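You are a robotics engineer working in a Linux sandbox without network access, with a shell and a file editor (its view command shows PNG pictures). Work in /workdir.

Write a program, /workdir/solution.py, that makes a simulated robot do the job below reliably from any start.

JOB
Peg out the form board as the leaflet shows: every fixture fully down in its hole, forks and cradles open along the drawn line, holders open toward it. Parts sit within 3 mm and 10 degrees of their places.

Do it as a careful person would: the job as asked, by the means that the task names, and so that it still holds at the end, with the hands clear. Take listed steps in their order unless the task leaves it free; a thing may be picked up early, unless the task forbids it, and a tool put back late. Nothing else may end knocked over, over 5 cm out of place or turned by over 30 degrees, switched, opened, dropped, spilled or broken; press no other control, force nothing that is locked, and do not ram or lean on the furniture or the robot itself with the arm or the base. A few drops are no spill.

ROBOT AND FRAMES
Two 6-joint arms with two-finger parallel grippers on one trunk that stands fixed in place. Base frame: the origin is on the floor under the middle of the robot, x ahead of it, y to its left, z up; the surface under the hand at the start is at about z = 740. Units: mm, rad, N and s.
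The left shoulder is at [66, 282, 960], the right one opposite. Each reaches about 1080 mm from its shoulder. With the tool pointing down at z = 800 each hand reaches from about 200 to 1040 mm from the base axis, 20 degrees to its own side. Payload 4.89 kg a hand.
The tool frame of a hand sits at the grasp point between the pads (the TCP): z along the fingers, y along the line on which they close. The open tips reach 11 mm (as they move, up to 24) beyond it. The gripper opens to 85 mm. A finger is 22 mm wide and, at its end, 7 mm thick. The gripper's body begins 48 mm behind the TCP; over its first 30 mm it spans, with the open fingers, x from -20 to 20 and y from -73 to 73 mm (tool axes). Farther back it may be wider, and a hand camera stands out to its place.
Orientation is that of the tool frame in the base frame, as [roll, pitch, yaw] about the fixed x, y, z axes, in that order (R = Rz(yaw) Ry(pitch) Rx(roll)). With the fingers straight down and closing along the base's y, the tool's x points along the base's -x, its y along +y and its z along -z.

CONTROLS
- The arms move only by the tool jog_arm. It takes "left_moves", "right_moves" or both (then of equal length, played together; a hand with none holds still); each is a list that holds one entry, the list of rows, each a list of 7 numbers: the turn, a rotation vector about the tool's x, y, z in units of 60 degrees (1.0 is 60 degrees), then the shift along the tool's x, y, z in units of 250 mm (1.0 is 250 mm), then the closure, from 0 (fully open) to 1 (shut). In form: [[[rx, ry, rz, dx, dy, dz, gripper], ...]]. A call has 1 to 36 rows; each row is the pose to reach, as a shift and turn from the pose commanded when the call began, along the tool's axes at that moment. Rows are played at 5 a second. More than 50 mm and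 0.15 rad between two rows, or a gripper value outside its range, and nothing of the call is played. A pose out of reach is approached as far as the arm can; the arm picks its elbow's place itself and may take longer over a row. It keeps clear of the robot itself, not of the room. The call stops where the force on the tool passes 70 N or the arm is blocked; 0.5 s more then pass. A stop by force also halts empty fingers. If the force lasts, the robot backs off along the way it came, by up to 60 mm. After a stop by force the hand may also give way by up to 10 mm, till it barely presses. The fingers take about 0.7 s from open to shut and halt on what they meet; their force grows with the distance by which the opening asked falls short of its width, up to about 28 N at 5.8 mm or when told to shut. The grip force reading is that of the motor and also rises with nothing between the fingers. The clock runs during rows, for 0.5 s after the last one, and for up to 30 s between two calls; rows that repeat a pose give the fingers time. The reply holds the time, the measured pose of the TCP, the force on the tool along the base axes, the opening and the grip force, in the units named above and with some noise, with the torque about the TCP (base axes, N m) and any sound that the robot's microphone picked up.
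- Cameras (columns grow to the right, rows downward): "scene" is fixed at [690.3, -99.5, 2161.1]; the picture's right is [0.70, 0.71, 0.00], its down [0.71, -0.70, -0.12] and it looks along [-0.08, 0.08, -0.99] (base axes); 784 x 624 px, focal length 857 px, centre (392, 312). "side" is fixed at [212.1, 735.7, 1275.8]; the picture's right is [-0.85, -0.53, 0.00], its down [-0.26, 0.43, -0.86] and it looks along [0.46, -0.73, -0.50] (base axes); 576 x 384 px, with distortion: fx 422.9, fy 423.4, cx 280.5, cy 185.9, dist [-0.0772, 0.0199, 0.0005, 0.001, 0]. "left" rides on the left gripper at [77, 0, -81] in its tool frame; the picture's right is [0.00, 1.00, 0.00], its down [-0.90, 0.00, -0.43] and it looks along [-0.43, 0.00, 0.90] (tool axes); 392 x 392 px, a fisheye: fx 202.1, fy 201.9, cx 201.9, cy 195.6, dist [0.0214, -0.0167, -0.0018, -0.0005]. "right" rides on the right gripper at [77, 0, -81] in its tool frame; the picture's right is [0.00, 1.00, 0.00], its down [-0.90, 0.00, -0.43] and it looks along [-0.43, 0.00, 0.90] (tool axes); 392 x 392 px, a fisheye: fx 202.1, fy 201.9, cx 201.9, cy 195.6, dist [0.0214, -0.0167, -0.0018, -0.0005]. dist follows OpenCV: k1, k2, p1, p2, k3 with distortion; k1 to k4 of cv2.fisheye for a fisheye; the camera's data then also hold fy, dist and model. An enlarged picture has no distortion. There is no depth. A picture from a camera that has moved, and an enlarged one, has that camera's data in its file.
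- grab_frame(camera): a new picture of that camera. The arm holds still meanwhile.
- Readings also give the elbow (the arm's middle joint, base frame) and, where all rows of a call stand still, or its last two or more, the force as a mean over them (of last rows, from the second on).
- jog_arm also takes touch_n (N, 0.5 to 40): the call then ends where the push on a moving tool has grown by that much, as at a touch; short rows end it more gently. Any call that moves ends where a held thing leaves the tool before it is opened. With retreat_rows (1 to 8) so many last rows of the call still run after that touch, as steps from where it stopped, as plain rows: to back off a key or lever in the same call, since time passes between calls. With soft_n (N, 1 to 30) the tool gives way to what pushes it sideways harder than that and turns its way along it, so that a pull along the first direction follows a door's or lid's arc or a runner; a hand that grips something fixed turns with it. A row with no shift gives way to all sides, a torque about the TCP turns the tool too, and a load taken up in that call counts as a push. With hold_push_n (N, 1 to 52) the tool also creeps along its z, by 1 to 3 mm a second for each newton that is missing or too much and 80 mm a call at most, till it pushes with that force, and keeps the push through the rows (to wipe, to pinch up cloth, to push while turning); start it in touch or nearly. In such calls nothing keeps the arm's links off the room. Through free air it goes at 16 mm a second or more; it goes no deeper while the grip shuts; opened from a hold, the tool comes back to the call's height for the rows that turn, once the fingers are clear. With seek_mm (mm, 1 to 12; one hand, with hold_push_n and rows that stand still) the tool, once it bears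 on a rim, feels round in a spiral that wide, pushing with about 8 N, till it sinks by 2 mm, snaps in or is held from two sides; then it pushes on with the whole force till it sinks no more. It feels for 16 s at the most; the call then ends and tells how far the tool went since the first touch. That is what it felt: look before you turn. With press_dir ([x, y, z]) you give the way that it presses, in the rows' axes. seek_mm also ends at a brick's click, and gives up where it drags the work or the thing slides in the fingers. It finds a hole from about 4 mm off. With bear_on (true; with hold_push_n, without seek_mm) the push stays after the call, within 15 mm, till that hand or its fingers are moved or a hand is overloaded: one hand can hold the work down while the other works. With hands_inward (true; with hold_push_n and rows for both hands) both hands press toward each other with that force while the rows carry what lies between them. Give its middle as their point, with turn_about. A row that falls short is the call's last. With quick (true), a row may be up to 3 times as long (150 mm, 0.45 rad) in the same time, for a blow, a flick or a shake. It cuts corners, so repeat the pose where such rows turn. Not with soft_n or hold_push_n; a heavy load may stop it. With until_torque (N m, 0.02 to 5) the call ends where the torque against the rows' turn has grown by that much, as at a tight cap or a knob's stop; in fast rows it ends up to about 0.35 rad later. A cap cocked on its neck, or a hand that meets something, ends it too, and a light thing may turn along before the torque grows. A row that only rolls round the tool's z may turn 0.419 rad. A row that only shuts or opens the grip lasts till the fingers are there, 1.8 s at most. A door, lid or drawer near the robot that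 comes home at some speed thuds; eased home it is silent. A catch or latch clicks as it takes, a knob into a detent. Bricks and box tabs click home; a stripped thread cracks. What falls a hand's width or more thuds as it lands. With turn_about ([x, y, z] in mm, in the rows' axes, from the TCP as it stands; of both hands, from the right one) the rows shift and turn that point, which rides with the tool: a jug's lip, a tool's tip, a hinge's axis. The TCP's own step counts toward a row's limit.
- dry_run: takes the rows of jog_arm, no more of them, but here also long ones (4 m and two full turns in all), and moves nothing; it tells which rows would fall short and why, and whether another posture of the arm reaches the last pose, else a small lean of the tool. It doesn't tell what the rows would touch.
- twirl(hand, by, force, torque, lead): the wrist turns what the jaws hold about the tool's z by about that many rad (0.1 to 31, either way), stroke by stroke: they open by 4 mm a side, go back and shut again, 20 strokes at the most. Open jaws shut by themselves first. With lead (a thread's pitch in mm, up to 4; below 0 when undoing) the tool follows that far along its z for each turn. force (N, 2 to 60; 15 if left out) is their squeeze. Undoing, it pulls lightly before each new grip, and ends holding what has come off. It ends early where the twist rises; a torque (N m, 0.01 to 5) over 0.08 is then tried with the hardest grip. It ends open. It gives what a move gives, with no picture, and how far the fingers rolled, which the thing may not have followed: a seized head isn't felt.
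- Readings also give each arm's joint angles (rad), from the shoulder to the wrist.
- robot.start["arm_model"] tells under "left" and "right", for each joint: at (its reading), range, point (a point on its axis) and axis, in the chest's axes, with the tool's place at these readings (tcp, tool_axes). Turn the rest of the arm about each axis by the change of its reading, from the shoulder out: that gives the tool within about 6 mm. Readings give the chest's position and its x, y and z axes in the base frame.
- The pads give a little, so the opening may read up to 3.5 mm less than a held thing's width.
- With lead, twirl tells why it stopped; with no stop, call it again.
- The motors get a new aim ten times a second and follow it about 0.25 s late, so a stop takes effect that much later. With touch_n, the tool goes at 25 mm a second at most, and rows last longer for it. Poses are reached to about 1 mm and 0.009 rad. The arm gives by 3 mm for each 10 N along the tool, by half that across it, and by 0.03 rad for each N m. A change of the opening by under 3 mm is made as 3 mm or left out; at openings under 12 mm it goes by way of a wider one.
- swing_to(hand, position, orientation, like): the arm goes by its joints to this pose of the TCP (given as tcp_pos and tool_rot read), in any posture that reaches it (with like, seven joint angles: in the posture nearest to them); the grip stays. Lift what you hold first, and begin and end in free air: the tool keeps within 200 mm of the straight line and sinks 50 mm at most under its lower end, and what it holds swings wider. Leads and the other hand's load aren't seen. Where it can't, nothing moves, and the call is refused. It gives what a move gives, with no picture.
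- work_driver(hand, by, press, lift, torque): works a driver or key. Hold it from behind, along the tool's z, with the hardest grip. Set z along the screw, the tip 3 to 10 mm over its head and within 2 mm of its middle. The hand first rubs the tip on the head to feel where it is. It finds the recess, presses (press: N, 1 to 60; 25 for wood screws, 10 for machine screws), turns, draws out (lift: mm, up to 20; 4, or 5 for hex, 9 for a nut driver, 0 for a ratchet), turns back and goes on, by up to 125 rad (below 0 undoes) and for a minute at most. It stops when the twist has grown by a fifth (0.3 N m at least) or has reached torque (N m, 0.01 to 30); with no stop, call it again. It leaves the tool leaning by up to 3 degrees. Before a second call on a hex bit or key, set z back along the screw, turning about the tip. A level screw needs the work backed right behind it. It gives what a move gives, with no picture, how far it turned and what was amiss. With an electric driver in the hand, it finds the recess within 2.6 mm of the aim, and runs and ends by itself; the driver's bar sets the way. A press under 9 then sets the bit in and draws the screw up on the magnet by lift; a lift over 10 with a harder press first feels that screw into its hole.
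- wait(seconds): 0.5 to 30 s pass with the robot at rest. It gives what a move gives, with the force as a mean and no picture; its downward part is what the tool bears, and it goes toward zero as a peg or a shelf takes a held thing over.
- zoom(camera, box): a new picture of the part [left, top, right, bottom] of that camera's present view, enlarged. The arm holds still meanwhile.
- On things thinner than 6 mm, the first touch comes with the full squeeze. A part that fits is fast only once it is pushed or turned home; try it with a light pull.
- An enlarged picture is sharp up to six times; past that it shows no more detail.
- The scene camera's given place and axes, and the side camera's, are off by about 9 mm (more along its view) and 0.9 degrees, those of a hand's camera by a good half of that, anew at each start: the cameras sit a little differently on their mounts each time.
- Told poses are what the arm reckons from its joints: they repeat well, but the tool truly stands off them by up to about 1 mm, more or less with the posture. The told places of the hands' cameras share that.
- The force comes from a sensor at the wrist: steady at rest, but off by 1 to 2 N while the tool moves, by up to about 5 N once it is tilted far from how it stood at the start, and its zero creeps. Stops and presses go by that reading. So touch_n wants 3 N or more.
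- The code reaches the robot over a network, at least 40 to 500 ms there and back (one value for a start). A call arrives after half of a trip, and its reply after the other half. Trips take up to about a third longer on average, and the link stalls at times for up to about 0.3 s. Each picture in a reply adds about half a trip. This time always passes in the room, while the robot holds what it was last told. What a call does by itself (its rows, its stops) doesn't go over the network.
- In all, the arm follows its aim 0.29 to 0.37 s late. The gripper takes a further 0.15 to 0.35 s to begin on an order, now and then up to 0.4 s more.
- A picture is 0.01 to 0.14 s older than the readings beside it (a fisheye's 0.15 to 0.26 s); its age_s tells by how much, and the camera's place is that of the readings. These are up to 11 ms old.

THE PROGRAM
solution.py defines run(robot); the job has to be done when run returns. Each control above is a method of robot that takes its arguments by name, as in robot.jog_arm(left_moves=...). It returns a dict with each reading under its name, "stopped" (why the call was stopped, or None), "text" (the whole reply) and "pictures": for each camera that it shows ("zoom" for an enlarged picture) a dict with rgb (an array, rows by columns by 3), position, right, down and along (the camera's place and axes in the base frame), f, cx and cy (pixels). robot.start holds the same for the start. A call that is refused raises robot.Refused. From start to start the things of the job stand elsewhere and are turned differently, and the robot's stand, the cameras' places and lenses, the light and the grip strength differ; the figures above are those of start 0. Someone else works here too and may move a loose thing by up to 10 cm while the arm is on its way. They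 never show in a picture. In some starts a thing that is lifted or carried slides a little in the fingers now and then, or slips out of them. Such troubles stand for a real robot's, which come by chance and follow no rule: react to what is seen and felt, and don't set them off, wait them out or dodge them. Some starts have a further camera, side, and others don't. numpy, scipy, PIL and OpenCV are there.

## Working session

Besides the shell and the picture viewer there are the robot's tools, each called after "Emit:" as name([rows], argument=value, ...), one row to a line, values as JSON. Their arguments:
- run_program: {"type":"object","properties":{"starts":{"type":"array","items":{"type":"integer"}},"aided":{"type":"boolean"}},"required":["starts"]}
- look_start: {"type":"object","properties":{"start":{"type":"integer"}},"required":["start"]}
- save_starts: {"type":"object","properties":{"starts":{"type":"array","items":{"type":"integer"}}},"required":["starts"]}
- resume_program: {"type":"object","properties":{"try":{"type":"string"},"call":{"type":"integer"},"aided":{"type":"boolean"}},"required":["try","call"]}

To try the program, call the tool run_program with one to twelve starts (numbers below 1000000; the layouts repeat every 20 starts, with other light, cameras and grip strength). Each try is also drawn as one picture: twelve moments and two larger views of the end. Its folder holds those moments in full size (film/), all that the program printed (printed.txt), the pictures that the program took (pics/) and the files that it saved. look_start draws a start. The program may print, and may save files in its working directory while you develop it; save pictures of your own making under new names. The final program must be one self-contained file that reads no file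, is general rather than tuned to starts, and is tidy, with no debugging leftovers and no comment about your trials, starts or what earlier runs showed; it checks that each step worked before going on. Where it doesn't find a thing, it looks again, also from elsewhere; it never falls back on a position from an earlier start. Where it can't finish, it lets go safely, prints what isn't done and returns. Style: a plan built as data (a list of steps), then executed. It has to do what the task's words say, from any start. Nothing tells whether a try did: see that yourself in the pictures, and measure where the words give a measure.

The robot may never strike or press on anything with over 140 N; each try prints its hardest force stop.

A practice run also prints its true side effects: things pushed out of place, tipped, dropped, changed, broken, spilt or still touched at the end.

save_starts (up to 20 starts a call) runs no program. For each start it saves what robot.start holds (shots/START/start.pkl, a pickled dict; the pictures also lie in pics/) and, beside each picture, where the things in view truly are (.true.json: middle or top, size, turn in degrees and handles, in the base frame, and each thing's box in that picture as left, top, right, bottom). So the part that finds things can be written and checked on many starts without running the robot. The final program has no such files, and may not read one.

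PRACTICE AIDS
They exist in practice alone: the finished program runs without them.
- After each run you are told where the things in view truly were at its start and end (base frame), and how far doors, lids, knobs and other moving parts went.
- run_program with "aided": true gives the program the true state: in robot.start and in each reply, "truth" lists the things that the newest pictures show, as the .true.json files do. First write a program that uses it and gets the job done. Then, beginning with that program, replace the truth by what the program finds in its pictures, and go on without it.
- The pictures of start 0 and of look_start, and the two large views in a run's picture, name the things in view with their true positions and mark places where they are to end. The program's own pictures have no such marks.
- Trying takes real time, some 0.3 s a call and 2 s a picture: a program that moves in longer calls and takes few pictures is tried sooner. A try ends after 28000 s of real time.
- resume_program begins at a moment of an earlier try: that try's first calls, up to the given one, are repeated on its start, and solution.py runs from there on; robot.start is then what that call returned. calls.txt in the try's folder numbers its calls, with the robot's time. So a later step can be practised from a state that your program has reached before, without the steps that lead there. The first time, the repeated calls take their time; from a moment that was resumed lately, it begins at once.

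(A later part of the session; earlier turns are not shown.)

```bash
cd /workdir/dev; cat s5_job.py
```

```text
# ------------------------------------------------------------------ the job

# Views of the board for calibration: heading, pitch, roll, distance and the point looked at.
CALIBRATION_VIEWS = [(0, 10, 0, 330, (-20, 40)), (0, 15, -25, 280, (-40, 30)), (0, -20, 0, 230, (0, 0)),
                     (0, 15, 25, 200, (-40, 60)), (70, 5, 0, 190, (-45, 40)), (0, 5, 0, 180, (-40, 110)),
                     (-70, 5, 0, 250, (-45, 60))]
# Camera places for a survey, from the middle of the ground; y counts toward the arm's own side.
SURVEY_EYES = [(-200, -160, 300), (-200, 160, 300), (130, 130, 330), (-10, -30, 370)]
# Pieces of ground that are surveyed as one: middle (from the middle of the board) and half sizes.
Zone = collections.namedtuple('Zone', 'middle half')
BOARD_ZONE = Zone((0, 0), (150, 195))
RACK_ZONES = {side: Zone((15, 315 * side), (215, 150)) for side in (1, -1)}
ZONES = [BOARD_ZONE, *RACK_ZONES.values()] + [
    Zone((x, y * side), half) for side in (1, -1) for x, y, half in (
        (-235, 130, (110, 150)), (-255, 400, (90, 150)), (-20, 520, (215, 78)), (260, 330, (70, 140)))]
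TOUCH = 6.0


class Trouble(Exception):
    """Something did not go as planned, so the bench has to be looked at again near some spots."""

    def __init__(self, what, *spots):
        super().__init__(what)
        self.spots = spots


class Job:
    def __init__(self, robot):
        self.robot = robot
        self.arms = [Arm(robot, 'left'), Arm(robot, 'right')]
        self.bench = None
        self.shunned = []

    def arm_on(self, side):
        return self.arms[0 if side > 0 else 1]

    # -- moving

    def travel(self, arm, goal, load=()):
        """Take the hand to a pose through free air, with the other one out of the way. False if there is no way."""
        for other in self.arms:
            if other is not arm and distance(other.pose, other.rest) > 30:
                self.park(other)
        way = Space(arm, self.bench).route(arm.told, goal, stacked(hand_boxes(arm.opening) + list(load)))
        if way is not None and not arm.follow(way):
            raise Trouble('the arm did not get where it was sent', arm.pose[:3, 3])
        return way is not None

    def park(self, arm):
        way = self.bench and Space(arm, self.bench).route(arm.told, arm.rest, stacked(hand_boxes(arm.opening)))
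        arm.follow(way or [shifted(arm.told, max(0, arm.rest[2, 3] - arm.told[2, 3]) * UP), arm.rest])

    def park_both(self):
        for arm in self.arms:
            if distance(arm.pose, arm.rest) > 30:
                self.park(arm)

    def take_station(self, arm, target, offset, depth):
        """Bring the camera to the offset from the target, or as near to that as the room allows."""
        for share, heading in itertools.product((1, 0.75, 0.5, 0.25), (0, -35 * arm.side, 35 * arm.side)):
            if self.travel(arm, aimed(target + np.multiply(offset, (share, share, 1)), target, depth, heading)):
                return True
        return False

    # -- getting to know the bench

    def find_board(self):
        """Find the board in the scene camera, or else from a raised hand."""
        guess = pose((680, 0, 758))
        picture = self.robot.grab_frame(camera='scene')['pictures']['scene']
        scene = View(picture, pose(picture['position'], picture_axes(picture)))
        board, drop = match_marks([scene], BOARD_MARKS, guess, 220, 25, 14)
        for arm in self.arms:
            if drop < 0.5:
                arm.follow([aimed(np.array([400, 60 * arm.side, 1180]), guess[:3, 3], 250)])
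                board, drop = match_marks([arm.zoom(guess[:3, 3], 400)], BOARD_MARKS, guess, 220, 25, 14)
                self.park(arm)
        if drop < 0.5:
            raise Trouble('the form board was not found')
        self.bench = Bench(board)

    def learn_camera(self, side):
        """Calibrate a hand's camera on the board's holes, and find the leaflet's stand."""
        bench, arm = self.bench, self.arm_on(side)
        centre = bench.board[:3, 3]
        self.take_station(arm, centre + (30, 0, 0), (-260, 70 * side, 380), 300)
        wide = [arm.zoom(centre + (30, y, 0), 330) for y in (-130, 130)]
        arm.table_colour = table_colour(wide)
        board, _ = match_marks(wide, BOARD_MARKS, bench.board, 50, 5, 8)
        views = []
        for heading, pitch, roll, far, (x, y) in CALIBRATION_VIEWS:
            axes = turn('z', heading) @ TOOL_DOWN @ turn('y', pitch) @ turn('x', roll)
            target = apply(board, (x, y * side, 0))
            eye = target - far * axes @ turn('y', -34) @ UP
            if self.travel(arm, pose(eye - axes @ CAMERA_MOUNT[:3, 3], axes)):
                views.append(arm.zoom(target, 0.4 * far))
        found = calibrate(views, board)
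        if found is None:
            raise Trouble('the holes of the form board were not made out')
        arm.mount, board = found
        if side < 0:
            bench = self.bench = Bench(board)
        # Both arms are made to tell the same place for the board.
        arm.offset = bench.board[:3, 3] - board[:3, 3]
        arm.pose, arm.told = shifted(arm.pose, arm.offset), shifted(arm.told, arm.offset)
        for view in wide:
            view.camera = shifted(view.tool, arm.offset) @ arm.mount
        if bench.leaflet is None:
            leaflet, drop = match_marks(wide, LEAFLET_MARKS, bench.table @ pose((160, 0, 0)), 120, 12, 8)
            bench.leaflet = leaflet if drop > 0.35 else None

    def photograph(self, arm, centre, half):
        """Wide views and a tiling of close views of a piece of ground, from several sides."""
        counts = np.ceil(np.divide(half, 78)).astype(int)
        tiles = [centre + (x, y, 0) for x, y in itertools.product(*[
            (2 * (np.arange(n) + 0.5) / n - 1) * h for n, h in zip(counts, half)])]
        wide, close = [], []
        for x, y, z in SURVEY_EYES:
            if self.take_station(arm, centre, (x, y * arm.side, z), half[0]):
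                wide.append(arm.zoom(centre, 300))
                close += [arm.zoom(tile, 100) for tile in tiles]
        return wide, close

    def find_rack(self, side, views):
        """Find the rack on one side and, on the right, the tray next to it."""
        bench = self.bench
        guess = bench.table @ pose((0, 295 * side, RACK_HEIGHT))
        rack, drop = match_marks(views, RACK_MARKS, guess, 120, 20, 8)
        if drop > 0.35:
            bench.racks[side] = rack
        if side < 0:
            tray, drop = match_marks(views, TRAY_MARKS, bench.table @ pose((-50, -470, 0)), 130, 30, 10)
            bench.tray = tray if drop > 0.3 else bench.tray

    def survey(self, zone, fitted_too=False):
        """Look a zone over from several sides and note how every fixture in it lies."""
        bench, side = self.bench, 1 if zone.middle[1] > 0 else -1
        arm, centre = self.arm_on(side), apply(bench.table, (*zone.middle, BOARD_HEIGHT))
        wide, close = self.photograph(arm, centre, zone.half)
        if zone == RACK_ZONES[side] and wide:
            arm.table_colour = table_colour(wide)
            for view in wide + close:
                view.table_colour = arm.table_colour
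            self.find_rack(side, wide)
        if zone == BOARD_ZONE and wide:
            board, drop = match_marks(wide, BOARD_MARKS, bench.board, 120, 15, 8)
            if drop > 0.5 and distance(board, bench.board) + 3 * angle_between(board, bench.board) > 4:
                bench.move_board(board)
            bench.move_board(follow_board(close, bench.board, bench.board[:3, 3]))
        if len(wide) > 1:
            find_parts(bench, close, centre, zone.half, [] if fitted_too else list(filter(bench.is_fitted, bench.parts)))

    def search(self, spots=()):
        """Survey the zones round some spots, and then one zone after another for as long as a fixture is missing."""
        away = lambda zone, spot: np.max(np.abs(apply(inverse(self.bench.table), spot)[:2] - zone.middle) - zone.half)
        nearest = [min(ZONES, key=lambda zone: away(zone, spot)) for spot in spots]
        for zone in sorted(ZONES, key=lambda zone: min((away(zone, spot) for spot in spots), default=0)):
            if zone in nearest or self.bench.lacks_parts():
                self.survey(zone)

    # -- moving one fixture

    def matcher(self, arm, part, radius=45):
        return Matcher(self.bench, part.kind, [arm.zoom(part.middle, radius)], part.middle, but=part)

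    def take(self, move):
        """Check the part from close by, grip it and lift it."""
        arm, part = move.arm, move.part
        if arm.opening > move.opening + 3:
            arm.set_opening(move.opening)
        if not self.travel(arm, backed(part.pose @ move.grasp)):
            raise Trouble('there was no way to the part')
        if arm.opening < move.opening - 1.5:
            arm.set_opening(move.opening)
        matcher = self.matcher(arm, part)
        fit = matcher.best_of([part.pose], (3, 1.5, 0.8), spreads=ON_ITS_LEVEL)[0]
        if not matcher.plain(fit):
            raise Trouble('the part was not where it had been', part.middle)
        part.pose = fit.pose
        tool = part.pose @ move.grasp
        arm.follow([backed(tool), tool], step=5, touch_n=TOUCH)
        if distance(arm.pose, tool) < 3.5:
            arm.set_opening(0)
        if not (arm.holding and abs(arm.opening - move.width) < 6):
            self.let_go(arm, move.opening)
            raise Trouble('the part was not gripped', part.middle)
        self.bench.parts.remove(part)
        arm.follow([shifted(arm.told, LIFT * UP)], step=8)

    def carry(self, arm, part, grasp, goal):
        """Bring the held part to just above a pose."""
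        load = moved(inverse(grasp), part.kind.boxes)
        if not (arm.holding and self.travel(arm, shifted(goal @ grasp, LIFT * UP), load) and arm.holding):
            raise Trouble('the part was not brought to its place', arm.pose[:3, 3])

    def lower(self, arm, tool):
        """Go straight down onto a pose of the tool, stopping at a touch."""
        arm.follow([shifted(tool, (LIFT - 4) * UP)])
        arm.follow([shifted(tool, (LIFT - 4) * UP), shifted(tool, -1.5 * UP)], step=2.5, touch_n=TOUCH)

    def let_go(self, arm, opening):
        arm.set_opening(opening)
        arm.follow([backed(arm.told)], step=10)

    def twist(self, arm, axis, most):
        """Turn the peg to and fro on the hole's rim, lightly pressed, till it drops in."""
        start, yaw = arm.told, 0.0
        at = lambda yaw: pose(axis, turn('z', yaw)) @ pose(-axis) @ shifted(start, (arm.told[2, 3] - start[2, 3]) * UP)
        for end in (most, -most, 0):
            arm.press([at(a) for a in np.linspace(yaw, end, int(abs(end - yaw) / 3.5) + 2)], 4, until_torque=0.08)
            turned = arm.told[:3, :3] @ start[:3, :3].T
            yaw = np.degrees(np.arctan2(turned[1, 0], turned[0, 0]))
            if start[2, 3] - arm.pose[2, 3] > 2.5:
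                arm.press([at(yaw - 3 * np.sign(end))] * 6, 8)
                break

    def insert(self, move, place, twist):
        """Put the peg into the hole at a place on the board by sight, and by feel where that is not enough."""
        bench, arm, part, grasp = self.bench, move.arm, move.part, move.grasp
        for _ in range(3):
            self.carry(arm, part, grasp, bench.board @ place)
            part.pose = arm.pose @ inverse(grasp)
            view = arm.zoom(part.pose[:3, 3], 65)
            matcher = Matcher(bench, part.kind, [view], part.middle)
            fit = matcher.in_hand(part.pose, view.tool, arm.opening)
            if fit.outline > 0.5:
                grasp = inverse(fit.pose) @ view.tool
            bench.move_board(follow_board([view], bench.board, apply(bench.board, place[:3, 3])))
            hole = bench.board @ place
            self.lower(arm, hole @ grasp)
            height = lambda: (arm.pose @ inverse(grasp))[2, 3] - hole[2, 3]
            push = lambda: arm.press([arm.told] * 5, 12)
            feel = lambda: arm.press([arm.told] * 3, 10, seek_mm=4)
            turn_in = lambda: self.twist(arm, hole[:3, 3], max(twist, 12))
            for remedy in [turn_in if twist > 20 and height() > 9 else push, feel, turn_in]:
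                if arm.holding and height() > (3 if remedy is push else 6):
                    remedy()
            if arm.holding and height() <= 6:
                return
            arm.follow([shifted(arm.told, 10 * UP)])
        raise Trouble('the peg did not go into its hole', hole[:3, 3])

    def check_placed(self, arm, part, in_hole):
        """See that the part is where it was put."""
        matcher = self.matcher(arm, part)
        if in_hole:
            fit = matcher.in_hole(part.pose)
        else:
            fit = matcher.best_of([part.pose], (4, 2, 1), spreads=ON_ITS_LEVEL)[0]
        if not matcher.plain(fit):
            raise Trouble('the part is not as it was put', part.middle)
        part.pose = fit.pose
        self.bench.parts.append(part)

    def carry_out(self, move):
        """Take a part and put it at its goal; if that fails, put it back where it was."""
        arm, part, grasp, goal = move.arm, move.part, move.grasp, move.goal
        twist, place = twist_needed(self.bench, part), inverse(self.bench.board) @ goal.pose
        self.take(move)
        origin = part.pose
        try:
            if goal.in_hole:
                self.insert(move, place, twist)
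            else:
                self.carry(arm, part, grasp, goal.pose)
                self.lower(arm, goal.pose @ grasp)
        except Trouble as trouble:
            arm.wait()
            if not arm.holding:
                raise Trouble('the part slipped out of the fingers', *trouble.spots)
            self.shunned.append(goal.pose @ grasp)
            self.carry(arm, part, grasp, origin)
            self.lower(arm, origin @ grasp)
            self.let_go(arm, move.opening)
            raise Trouble(f'{trouble}; it was put back', origin[:3, 3], *trouble.spots)
        self.let_go(arm, move.width + 2 * RELEASE_TRAVEL)
        part.pose = self.bench.board @ place if goal.in_hole else shifted(goal.pose, -UP)
        self.check_placed(arm, part, goal.in_hole)

    def put_down_load(self):
        """Lower whatever a hand still holds till it touches, and let go of it."""
        for arm in self.arms:
            if arm.holding:
                arm.follow([shifted(arm.told, (self.bench.table[2, 3] + 15 - arm.told[2, 3]) * UP)], step=5, touch_n=TOUCH)
                self.let_go(arm, arm.opening + 8)

    # -- the steps of the leaflet

    def fit(self, targets):
        """Fill the targets of one step of the leaflet, looking again after whatever goes wrong."""
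        bench, spots, stuck = self.bench, (), False
        for _ in range(8 + 4 * len(targets)):
            tried = []
            try:
                if spots:
                    self.search(spots)
                    spots = ()
                if not bench.unfilled(targets):
                    return
                move = next_move(self.arms, bench, bench.unfilled(targets), self.shunned)
                if move is not None:
                    stuck, tried = False, [move.part.pose @ move.grasp]
                    self.carry_out(move)
                elif stuck:
                    return
                else:
                    stuck, spots = True, [bench.board[:3, 3]] + [
                        part.middle for part in bench.parts if part.kind.name == targets[0].kind]
            except Trouble as trouble:
                print(f'{targets[0].kind}: {trouble}')
                self.put_down_load()
                self.shunned += tried
                spots = trouble.spots

    def report(self):
        targets = [target for step in LEAFLET for target in step]
        undone = self.bench.unfilled(targets) if self.bench else targets
        for kind, (row, column, _) in undone:
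            print(f'Not done: the {kind} in row {row + 1}, column {column + 1} from the right.')
        if not undone:
            print('The form board is pegged out.')


Step = collections.namedtuple('Step', 'name action arguments')


def make_plan():
    plan = [Step('park the hands', Job.park_both, ()), Step('find the board', Job.find_board, ())]
    for side in (-1, 1):
        plan += [Step('calibrate a camera', Job.learn_camera, (side,)),
                 Step('survey a rack', Job.survey, (RACK_ZONES[side],))]
    fitting = [Step(f'fit the {targets[0].kind}s', Job.fit, (targets,)) for targets in LEAFLET]
    return (plan + [Step('search for missing fixtures', Job.search, ())] + fitting
            + [Step('inspect the board', Job.survey, (BOARD_ZONE, True))] + fitting)


def run(robot):
    job = Job(robot)
    for step in make_plan():
        for _ in range(3):
            try:
                step.action(job, *step.arguments)
                break
            except (Trouble, robot.Refused) as trouble:
                print(f'Trying to {step.name}: {trouble}')
                job.put_down_load()
        else:
            break
    job.park_both()
    job.report()
```

```bash
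cd /workdir/dev; cat s3_arm.py s4_plan.py s4b_grasp.py
```

```text
# ------------------------------------------------------------------ the arms

TOOL_DOWN = np.diag([-1.0, 1.0, -1.0])
CAMERA_MOUNT = pose((77, 0, -81), turn('y', -25.5) @ turn('z', 90))
FULL_OPENING = 85.3


def tip_reach(opening):
    """How far the fingertips stand beyond the TCP at an opening."""
    return np.sqrt(57.15 ** 2 - (np.asarray(opening) / 2 - 4.9) ** 2) - 32.8


def finger_boxes(opening, travel=0.0):
    """Pads and the ribs behind them, in the tool frame; with travel, all that each sweeps as it opens by so much."""
    tip, inner = float(tip_reach(opening)), opening / 2
    return [box((-half, half), (side * inner, side * (inner + travel + thick)), (tip - 38, tip - short))
            for side in (-1, 1) for half, thick, short in ((11, 7, 0), (8, 10.5, 5), (8, 13, 9))]


def body_boxes(opening, extra=0.0):
    """Knuckles, palm and the boxes on the gripper, in the tool frame."""
    root, outer = float(tip_reach(opening)) - 38, opening / 2 + 31
    boxes = [box((-16, 16), (-outer, outer), (-48, root)),
             box((-20, 20), (-73, 73), (-92, -48)),
             box((-20, 20), (-outer - 10, outer + 10), (-48, root - 18)),
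             box((-57, -25), (-18, 18), (-125, -77)),
             box((-13, 13), (-17, 17), (-17, 17), pose((80, 0, -95), turn('y', -25.5))),
             box((25, 70), (-8, 8), (-125, -95))]
    return [(frame, half + extra) for frame, half in boxes]


def hand_boxes(opening, travel=0.0):
    """The whole hand; its body is given some air."""
    return finger_boxes(opening, travel) + body_boxes(opening + 2 * travel, extra=2.0)


class Kinematics:
    """Closed-form reach of one arm with its elbow up, built from the robot's own model."""

    MOST_ROLL = 2.95

    def __init__(self, model, chest, chest_axes):
        points = np.array(model['point']) @ chest_axes + chest
        axes = np.array(model['axis']) @ chest_axes
        across = unit(axes[1])
        in_plane = lambda v: np.linalg.norm(v - (v @ across) * across)
        wrist = points[5] + axes[5] * ((points[6] - points[5]) @ axes[5])
        self.base = np.array([points[0][0], points[0][1], points[1][2]])
        self.sideways = (wrist - self.base) @ across
        self.hand = np.linalg.norm(np.array(model['tcp']) @ chest_axes + chest - wrist)
        self.knuckle = in_plane(wrist - points[4])
        self.upper, self.lower = in_plane(points[3] - points[1]), in_plane(points[4] - points[3])

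    def _plane(self, position, pointing):
        """Wrist centre, the arm plane's forward and sideways axes, and the fifth joint's axis."""
        wrist = position - self.hand * pointing
        flat = (wrist - self.base)[:, :2]
        radius = np.maximum(np.linalg.norm(flat, axis=1), abs(self.sideways) + 1)
        heading = np.arctan2(flat[:, 1], flat[:, 0]) - np.arcsin(self.sideways / radius)
        forward = np.stack([np.cos(heading), np.sin(heading), 0 * heading], 1)
        across = np.cross(UP, forward)
        return wrist, forward, across, unit(np.cross(pointing, across))

    def roll(self, T):
        """The last joint's angle for a stack of tool poses."""
        fifth = self._plane(T[:, :3, 3], T[:, :3, 2])[3]
        return np.arctan2(np.sum(fifth * T[:, :3, 1], 1), -np.sum(fifth * T[:, :3, 0], 1))

    def line(self, A, B, step, turn_step):
        """Poses from A (left out) to B on a straight line that keeps the last joint off its ends."""
        rolls = self.roll(np.array([A, B]))
        count = int(max(1, np.ceil(distance(A, B) / step), np.ceil(np.radians(angle_between(A, B)) / turn_step)))
        while True:
            s = np.arange(count + 1)[:, None] / count
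            position = A[:3, 3] + s * (B[:3, 3] - A[:3, 3])
            pointing = unit(A[:3, 2] + s * (B[:3, 2] - A[:3, 2]))
            fifth = self._plane(position, pointing)[3]
            roll = rolls[0] + s * (rolls[1] - rolls[0])
            x = -fifth * np.cos(roll) - np.cross(pointing, fifth) * np.sin(roll)
            T = np.tile(np.eye(4), (count + 1, 1, 1))
            T[:, :3] = np.stack([x, np.cross(pointing, x), pointing, position], 2)
            if count > 400 or np.radians(angle_between(T[:-1], T[1:]).max()) < 1.2 * turn_step:
                return T[1:]
            count += 1 + count // 4

    def links(self, T):
        """For a stack of tool poses: which are in easy reach, and balls round wrist and forearm."""
        position, pointing = T[:, :3, 3], T[:, :3, 2]
        wrist, forward, across, fifth = self._plane(position, pointing)
        knuckle = wrist - self.knuckle * fifth
        end = knuckle - self.sideways * across
        out, rise = np.sum((end - self.base) * forward, 1), end[:, 2] - self.base[2]
        span = np.hypot(out, rise)
        reached = ((span < self.upper + self.lower - 12) & (out > 250) & (np.abs(self.roll(T)) < self.MOST_ROLL)
                   & (np.abs(np.sum(pointing * across, 1)) < 0.92))
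        cosine = (self.upper ** 2 + span ** 2 - self.lower ** 2) / (2 * self.upper * span)
        slope = np.arctan2(rise, out) + np.arccos(np.clip(cosine, -1, 1))
        elbow = self.base + self.upper * (np.cos(slope)[:, None] * forward + np.sin(slope)[:, None] * UP)
        balls = ([position - back * pointing for back in (115, 150, 195, 242, 265)]
                 + [knuckle + s * fifth for s in (50, 0, -20)] + [(knuckle + end) / 2]
                 + [end + s * (elbow - end) for s in (0, 0.2, 0.4, 0.7, 1)])
        return reached, np.stack(balls, 1), np.array([44, 48, 50, 54, 50, 54, 56, 52, 56, 62, 56, 56, 60, 75.0])


class Arm:
    """One arm: its readings, the pose it was last told, and moves to poses of the base frame."""

    def __init__(self, robot, name):
        start = robot.start
        self.robot, self.name = robot, name
        self.side = 1 if name == 'left' else -1
        self.kinematics = Kinematics(start['arm_model'][name], np.array(start['chest position']),
                                     np.array(start['chest axes']))
        self.lens = start['pictures'][name]
        self.mount, self.offset, self.table_colour = CAMERA_MOUNT, np.zeros(3), TABLE_COLOUR
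        self.rest = pose((430, 520 * self.side, 1020), TOOL_DOWN)
        self.closure = 0.0
        self.read(start)
        self.told = self.pose

    def read(self, reply):
        self.reply = reply
        self.pose = pose(reply[self.name + '_tcp_pos'] + self.offset,
                         Rotation.from_euler('xyz', reply[self.name + '_tool_rot']).as_matrix())
        self.opening = float(reply[self.name + '_gripper_width'])

    @property
    def holding(self):
        return self.closure == 1 and self.opening > 3

    def play(self, poses, **options):
        """One call of rows. True if nothing stopped it."""
        steps = inverse(self.told) @ np.array(poses)
        rows = np.column_stack([Rotation.from_matrix(steps[:, :3, :3]).as_rotvec() / (np.pi / 3),
                                steps[:, :3, 3] / 250, np.full(len(steps), self.closure)])
        self.read(self.robot.jog_arm(**{self.name + '_moves': [rows.tolist()]}, **options))
        stopped = self.reply['stopped']
        self.told = self.pose if stopped or 'hold_push_n' in options else poses[-1]
        return not stopped

    def follow(self, waypoints, step=32.0, **options):
        """Go through the waypoints on straight lines. True if the arm got to the last."""
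        poses, here = [], self.told
        for there in waypoints:
            poses += list(self.kinematics.line(here, there, step, 0.09)) + [there] * 2
            here = there
        if not all(self.play(poses[k:k + 26], **options) for k in range(0, len(poses), 26)):
            return False
        for _ in range(3):
            if distance(self.pose, here) < 1.2 or options:
                break
            self.wait()
        # Taking the reading as the new reference cancels the arm's sag on the next short move.
        if not options:
            self.told = self.pose
        return distance(self.pose, here) < 5 and angle_between(self.pose, here) < 2.5

    def press(self, poses, force, **options):
        """Play rows while pushing straight down."""
        return self.play(poses, hold_push_n=force, press_dir=(-self.told[2, :3]).tolist(), **options)

    def wait(self):
        self.read(self.robot.wait(seconds=0.5))

    def set_opening(self, opening):
        self.closure = float(np.clip(1 - opening / FULL_OPENING, 0, 1))
        self.play([self.told] * 3)

    def zoom(self, centre, radius):
        """An enlarged picture of the ball round centre."""
        v = apply(inverse(self.pose @ self.mount), centre)
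        off_axis = np.arctan2(np.hypot(v[0], v[1]), v[2])
        middle = np.array([self.lens['cx'], self.lens['cy']]) + self.lens['f'] * off_axis * unit(v[:2])
        size = self.lens['rgb'].shape[0]
        half = float(np.clip(self.lens['f'] * np.arctan(radius / np.linalg.norm(v)), size / 12, size * 0.3))
        u, w = np.clip(middle, half, size - half)
        reply = self.robot.zoom(camera=self.name, box=[round(u - half), round(w - half), round(u + half), round(w + half)])
        picture = reply['pictures']['zoom']
        tool = pose(self.pose[:3, 3], picture_axes(picture) @ CAMERA_MOUNT[:3, :3].T)
        return View(picture, tool @ self.mount, tool, self.opening, self.table_colour)
# ------------------------------------------------------------------ ways for the arms

class Space:
    """The room that one arm has between the things on the bench and the other arm."""

    def __init__(self, arm, bench, but=()):
        self.kinematics, self.side = arm.kinematics, arm.side
        self.level = bench.board[2, 3]
        self.obstacles = Obstacles(bench.boxes(but) + [box((250, 500), (-420 * arm.side, -640 * arm.side), (990, 1400))])

    def room(self, poses, shape):
        """Least gap round arm and hand at each pose; far below zero where it is out of reach."""
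        reached, balls, radii = self.kinematics.links(poses)
        room = np.where(reached, self.obstacles.ball_room(balls, radii + 5), -99.0)
        open_ = room > 0
        if open_.any():
            room[open_] = np.minimum(room[open_], self.obstacles.box_room(poses[open_, None] @ shape[0], shape[1]))
        return room

    def room_along(self, waypoints, shape):
        lines = [self.kinematics.line(A, B, 12, 0.08) for A, B in zip(waypoints, waypoints[1:])]
        return self.room(np.concatenate(lines), shape).min()

    def route(self, A, B, shape):
        """Waypoints from A to B: straight, or as low as may be over the things, or by way of open ground."""
        if self.room_along([A, B], shape) > 12:
            return [B]
        tight = np.minimum(self.room(np.array([A, B]), shape), 5) - 1.5
        middle = np.array([500, 130 * self.side, 0])
        for height, pull in itertools.product((60, 85, 115, 150, 200, 270), (0, 0.4, 1)):
            a, b = (shifted(T, (0, 0, max(0, self.level + height - T[2, 3]))) for T in (A, B))
            way = [a] + [shifted(T, pull * (middle - T[:3, 3]) * (1, 1, 0)) for T in (a, b) if pull] + [b]
            if (self.room_along(way, shape) > 9 and self.room_along([A, a], shape) > tight[0]
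                    and self.room_along([b, B], shape) > tight[1]):
                return way + [B]
        return None


def aimed(eye, target, depth, heading=0):
    """The tool pose that puts the camera at eye and shows the target, and depth beyond it, clear of the fingers."""
    sight = turn('z', -heading) @ (target - eye)
    to_target, to_far_side = np.degrees(np.arctan2(sight[0] + np.array([0, depth]), -sight[2]))
    pitch = max(min(0, to_target - 5), to_far_side - 34)
    axes = turn('z', heading) @ turn('y', -pitch) @ turn('x', 0.8 * np.degrees(np.arcsin(unit(sight)[1]))) @ TOOL_DOWN
    return pose(eye - axes @ CAMERA_MOUNT[:3, 3], axes)
# ------------------------------------------------------------------ ways to hold and to move a fixture

Grasps = collections.namedtuple('Grasps', 'tool width cost seats family')
Goal = collections.namedtuple('Goal', 'pose cost in_hole')
Move = collections.namedtuple('Move', 'cost arm part grasp width opening goal')
BACK_OFF, LIFT, RELEASE_TRAVEL = 45.0, 22.0, 3.5
MOST_TILT, SKEW_COST = 72, 0.7


def extents(solid, frame):
    """How far the solid reaches along -y and +y of a frame, on a millimetre grid in its x-z plane."""
    grid = np.arange(-40, 40) + 0.5
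    start = apply(frame, [(x, 0, z) for x in grid for z in grid]) @ solid.planes[:, :3].T + solid.planes[:, 3]
    rate = solid.planes[:, :3] @ frame[:3, 1]
    cut = -start / np.where(np.abs(rate) < 1e-6, 1e-6, rate)
    low = np.maximum.reduceat(np.where(rate <= -1e-6, cut, -np.inf), solid.first_plane, axis=1)
    high = np.minimum.reduceat(np.where(rate > -1e-6, cut, np.inf), solid.first_plane, axis=1)
    return (np.where(high > low, low, np.inf).min(1).reshape(80, 80),
            np.where(high > low, high, -np.inf).max(1).reshape(80, 80))


def pinches(solid, frame):
    """Yields the firm pinches with the tool's axes along a frame: fingertips, width, the contact's radius
    and its middle."""
    low, high = extents(solid, frame)
    for x, z in itertools.product(range(20, 61, 2), range(14, 71, 2)):
        met, firm = np.s_[x - 13:x + 13, :z + 2], np.s_[x - 10:x + 10, :z - 1]
        one, two = low[met].min(), high[met].max()
        patches = [np.argwhere(low[firm] < one + 0.55), np.argwhere(high[firm] > two - 0.55)]
        if min(map(len, patches)) < 9 or np.isfinite(high[x - 17:x + 17, :max(z - 35, 0)]).any():
            continue
        area, shared = cv2.intersectConvexConvex(*[cv2.convexHull(patch.astype(np.float32)) for patch in patches])
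        if area > 4:
            m = cv2.moments(shared)
            middle = np.array([x - 49.5 + m['m10'] / m['m00'], 0, m['m01'] / m['m00'] - 39.5])
            radius = np.sqrt((m['mu20'] + m['mu02']) / m['m00'])
            if radius > 1.4:
                yield np.array([x - 40, (one + two) / 2, z - 40]), round(two - one), radius, middle


@functools.lru_cache(maxsize=None)
def grasps(kind):
    """All ways to hold a part: the tool's pose in its frame, and whether the fingers then let it go into a hole."""
    rows = []
    sides = [np.eye(3), turn('x', 90)] + ([] if kind.is_round else [turn('z', 90)])
    for family, (side, angle) in enumerate(itertools.product(sides, range(0, 360, 15))):
        frame = pose(kind.solid.middle, side @ TOOL_DOWN @ turn('y', angle))
        across = abs(frame[2, 1]) < 0.5
        for tips, width, radius, middle in pinches(kind.solid, frame):
            tool = frame @ pose(tips - UP * tip_reach(width))
            lever = np.linalg.norm(apply(frame, middle)[:2])
            cost = (1.5 * np.exp(-radius / 3.5) + 0.03 * lever + 0.005 * abs(middle[0] - tips[0])
                    + 0.5 * np.exp((middle[2] - tips[2]) / 6))
            seats = across and apply(frame, tips)[2] - 11 * abs(frame[2, 0]) > 2 and frame[2, 2] < -0.2
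            for yaw in range(0, 180, 15) if kind.is_round and across else (0,):
                rows.append((pose(axes=turn('z', yaw)) @ tool, width, cost, seats, 2 * (180 * family + yaw) + seats))
    return Grasps(*(np.array(column) for column in zip(*rows)))


def backed(tool):
    return tool @ pose((0, 0, -BACK_OFF))


def tilt_cost(tools):
    tilt = 180 - lean(tools)
    return np.where(tilt < MOST_TILT, 0.4 * (tilt / 45) ** 2, np.inf)


def room_cost(room):
    return np.where(room > 1, 0.9 * np.exp((1 - np.maximum(room, 1)) / 2), np.inf)


def twist_needed(bench, part):
    """How far, in degrees either way, the peg of a part may stand off where it is thought to."""
    peg_hidden = part.kind.is_round and lean(part.pose) < 30 and bench.seat(part.pose) is None
    return 50 if peg_hidden else 15 if part.kind.is_round else 0


class Planner:
    """Finds the cheapest way for one arm to take a part and to put it at one of several goals.

    With a skew the hand comes down turned by so many degrees, and the part swings into line as the fingers shut.
    """

    def __init__(self, arm, bench, part, shunned, skew):
        self.arm, self.bench, self.part, self.shunned, self.skew = arm, bench, part, shunned, skew
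        self.space = Space(arm, bench, but=[part])

    def shun_cost(self, tools):
        """Poses near those that have failed count against a move."""
        cost = np.zeros(len(tools))
        for T in self.shunned:
            alike = angle_between(tools, T) < 22
            cost += 0.8 * alike * np.exp(-np.linalg.norm(tools[:, :3, 3] - T[:3, 3], axis=1) / 15)
        return cost

    def room(self, tools, widths, travels):
        """Least gap round the hand at each tool pose, and backed off or raised from it."""
        room = np.zeros(len(tools))
        for width, travel in set(zip(widths, travels)):
            k = (widths == width) & (travels == travel)
            poses = np.concatenate([tools[k], backed(tools[k]), shifted(tools[k], LIFT * UP)])
            room[k] = self.space.room(poses, stacked(hand_boxes(width, travel))).reshape(3, -1).min(0)
        return room

    def holds(self):
        """The best few grasps from each direction that fit where the part is, with finger travel and cost."""
        held, widths, costs, seats, families = grasps(self.part.kind)
        if self.skew:
            held, widths, costs = held @ pose(axes=turn('z', self.skew)), widths + 3, costs + SKEW_COST
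        tools = self.part.pose @ held
        costs = costs + tilt_cost(tools) * (3 if lean(self.part.pose) < 15 else 1)
        near = self.space.obstacles.near(self.part.middle, 80)
        travels, travel_costs = np.array([5.0, 2.5]), np.array([0, 0.4])
        rough = np.full((len(tools), 2), np.inf)
        for width, n in itertools.product(np.unique(widths), (0, 1)):
            k = np.flatnonzero(np.isfinite(costs) & (widths == width))
            if len(k):
                frames, halves = stacked(finger_boxes(width, travels[n]))
                rough[k, n] = costs[k] + travel_costs[n] + room_cost(near.box_room(tools[k, None] @ frames, halves, 9))
        order = np.argsort(rough.min(1))[:np.isfinite(rough.min(1)).sum()]
        k = np.array([k for family in np.unique(families[order]) for k in order[families[order] == family][:12:4]] * 2, int)
        n, held = rough[k].argmin(1), held[k]
        # Each grasp comes twice: with the hand's camera on either side.
        held[len(k) // 2:] = held[len(k) // 2:] @ pose(axes=turn('z', 180))
        tools = self.part.pose @ held
        costs = costs[k] + travel_costs[n] + room_cost(self.room(tools, widths[k], travels[n])) + self.shun_cost(tools)
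        return [column[np.isfinite(costs)] for column in (held, widths[k], travels[n], seats[k] & (not self.skew), costs)]

    def best(self, goals, to_beat):
        """The cheapest move under a cost, or None."""
        held, widths, travels, seats, costs = self.holds()
        kinematics = self.arm.kinematics
        in_hole = np.array([goal.in_hole for goal in goals])
        i, j = np.nonzero(seats[:, None] | ~in_hole)
        places = np.array([goal.pose for goal in goals])[j]
        starts, ends = self.part.pose @ held[i], places @ held[i]
        bound = (costs[i] + np.array([goal.cost for goal in goals])[j] + tilt_cost(ends) + self.shun_cost(ends)
                 + 0.02 * (np.abs(kinematics.roll(starts)) + np.abs(kinematics.roll(ends))))
        bound[~kinematics.links(ends)[0]] = np.inf
        order, found = np.argsort(bound), None
        twist = twist_needed(self.bench, self.part)
        for batch in np.split(order, range(150, len(order), 150)):
            batch = batch[bound[batch] < to_beat]
            if not len(batch):
                break
            room = np.min([self.room(places[batch] @ pose(axes=turn('z', yaw)) @ held[i[batch]], widths[i[batch]],
                                     np.full(len(batch), RELEASE_TRAVEL)) for yaw in {-twist, 0, twist}], axis=0)
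            for cost, k in sorted(zip(bound[batch] + room_cost(room), batch))[:8]:
                n = i[k]
                move = Move(cost, self.arm, self.part, held[n], widths[n], widths[n] + 2 * travels[n], goals[j[k]])
                if cost < to_beat and self.has_routes(move):
                    found, to_beat = move, cost
        return found

    def has_routes(self, move):
        start, end = move.part.pose @ move.grasp, move.goal.pose @ move.grasp
        load = moved(inverse(move.grasp), move.part.kind.boxes)
        return (self.space.route(self.arm.rest, backed(start), stacked(hand_boxes(move.opening))) is not None
                and self.space.route(shifted(start, LIFT * UP), shifted(end, LIFT * UP),
                                     stacked(hand_boxes(move.width) + load)) is not None)


def clear_goals(bench, part, goals):
    """Those goals at which the part would keep clear of the other parts."""
    others = Obstacles([b for other in bench.parts if other is not part for b in moved(other.pose, other.kind.boxes)]
                       + [box((-200, 170), (-300, 300), (0, 1250))])
    frames, halves = stacked(part.kind.boxes)
    room = others.box_room(np.array([goal.pose for goal in goals])[:, None] @ frames, halves)
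    return [goal for goal, gap in zip(goals, room) if gap > (3 if goal.in_hole else 25)]


def hole_goals(holes, step, cost):
    return [Goal(hole @ pose(axes=turn('z', yaw)), cost(hole), True) for hole in holes for yaw in range(0, 360, step)]


def table_goals(bench, part, cost):
    """Ways to lay a part flat on the open table before the board; best with its head toward the nearer arm."""
    side = np.sign(part.middle[1] - bench.board[1, 3])
    present = np.degrees(np.arctan2(part.pose[2, 1], -part.pose[2, 0])) if part.kind.is_round else 0
    goals = []
    for y, heading, roll in itertools.product((90, 0, 180), (90, 45, 135, 0, 180), range(0, 360, 90)):
        axes = turn('z', side * heading) @ turn('y', 90) @ turn('z', present + roll)
        height = 1 - (part.kind.solid.corners @ axes[2]).min()
        place = bench.table @ pose((-205, side * y, height), axes) @ pose(-part.kind.solid.middle)
        futile = 3.0 if distance(place, part.pose) < 15 else 0.0
        goals.append(Goal(place, cost + futile + abs(heading - 90) / 100 + max(0, y - 90) / 150, False))
    return goals


def cheapest_move(arms, bench, choices, shunned):
    """The best move for any of the (part, goals) choices; the search ends at one that is good enough."""
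    best = None
    for skew, (part, goals), arm in itertools.product((0, -12, 12), choices, arms):
        to_beat = best.cost if best else np.inf
        goals = [goal for goal in goals if not skew or not goal.in_hole and goal.cost + SKEW_COST + 0.3 < to_beat]
        if goals and to_beat > 0.6 and arm.side * (part.middle[1] - bench.board[1, 3]) > -200:
            goals = clear_goals(bench, part, goals)
            best = goals and Planner(arm, bench, part, shunned, skew).best(goals, to_beat) or best
    return best


def next_move(arms, bench, targets, shunned):
    """A move toward filling one of the open targets: straight in, by way of a spare hole or the table, or
    clearing something else out of the way. None if there is no such move."""
    kind = KINDS[targets[0].kind]
    holes = [bench.hole(*target.place) for target in targets]
    used = {target.place[:2] for step in LEAFLET for target in step}
    spare = [bench.hole(*place) for place in itertools.product(range(5), range(8)) if place not in used]
    to_target = lambda T: min(distance(T, hole) for hole in holes)
    home = hole_goals(holes, kind.symmetry, lambda hole: 0.0)
    halfway = hole_goals(spare, 90, lambda hole: 0.7 + to_target(hole) / 400)
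    aside = hole_goals(spare, 90, lambda hole: np.exp(2 - to_target(hole) / 45))

    loose = [part for part in bench.parts if not bench.is_fitted(part)]
    wanted = sorted((part for part in loose if part.kind is kind),
                    key=lambda part: (not bench.on_board(part), bench.seat(part.pose) is None, lean(part.pose) > 30))
    crowding = lambda part: min(distance(part.pose, T) for T in holes + [other.pose for other in wanted])
    others = sorted((part for part in loose if part.kind is not kind and crowding(part) < 110), key=crowding)
    options = [[(part, home if bench.on_board(part) else home + halfway + table_goals(bench, part, 2.8))
                for part in wanted]]
    options += [[(part, aside + table_goals(bench, part, 1.5))] for part in others]
    return next(filter(None, (cheapest_move(arms, bench, choices, shunned) for choices in options)), None) if wanted else None
```

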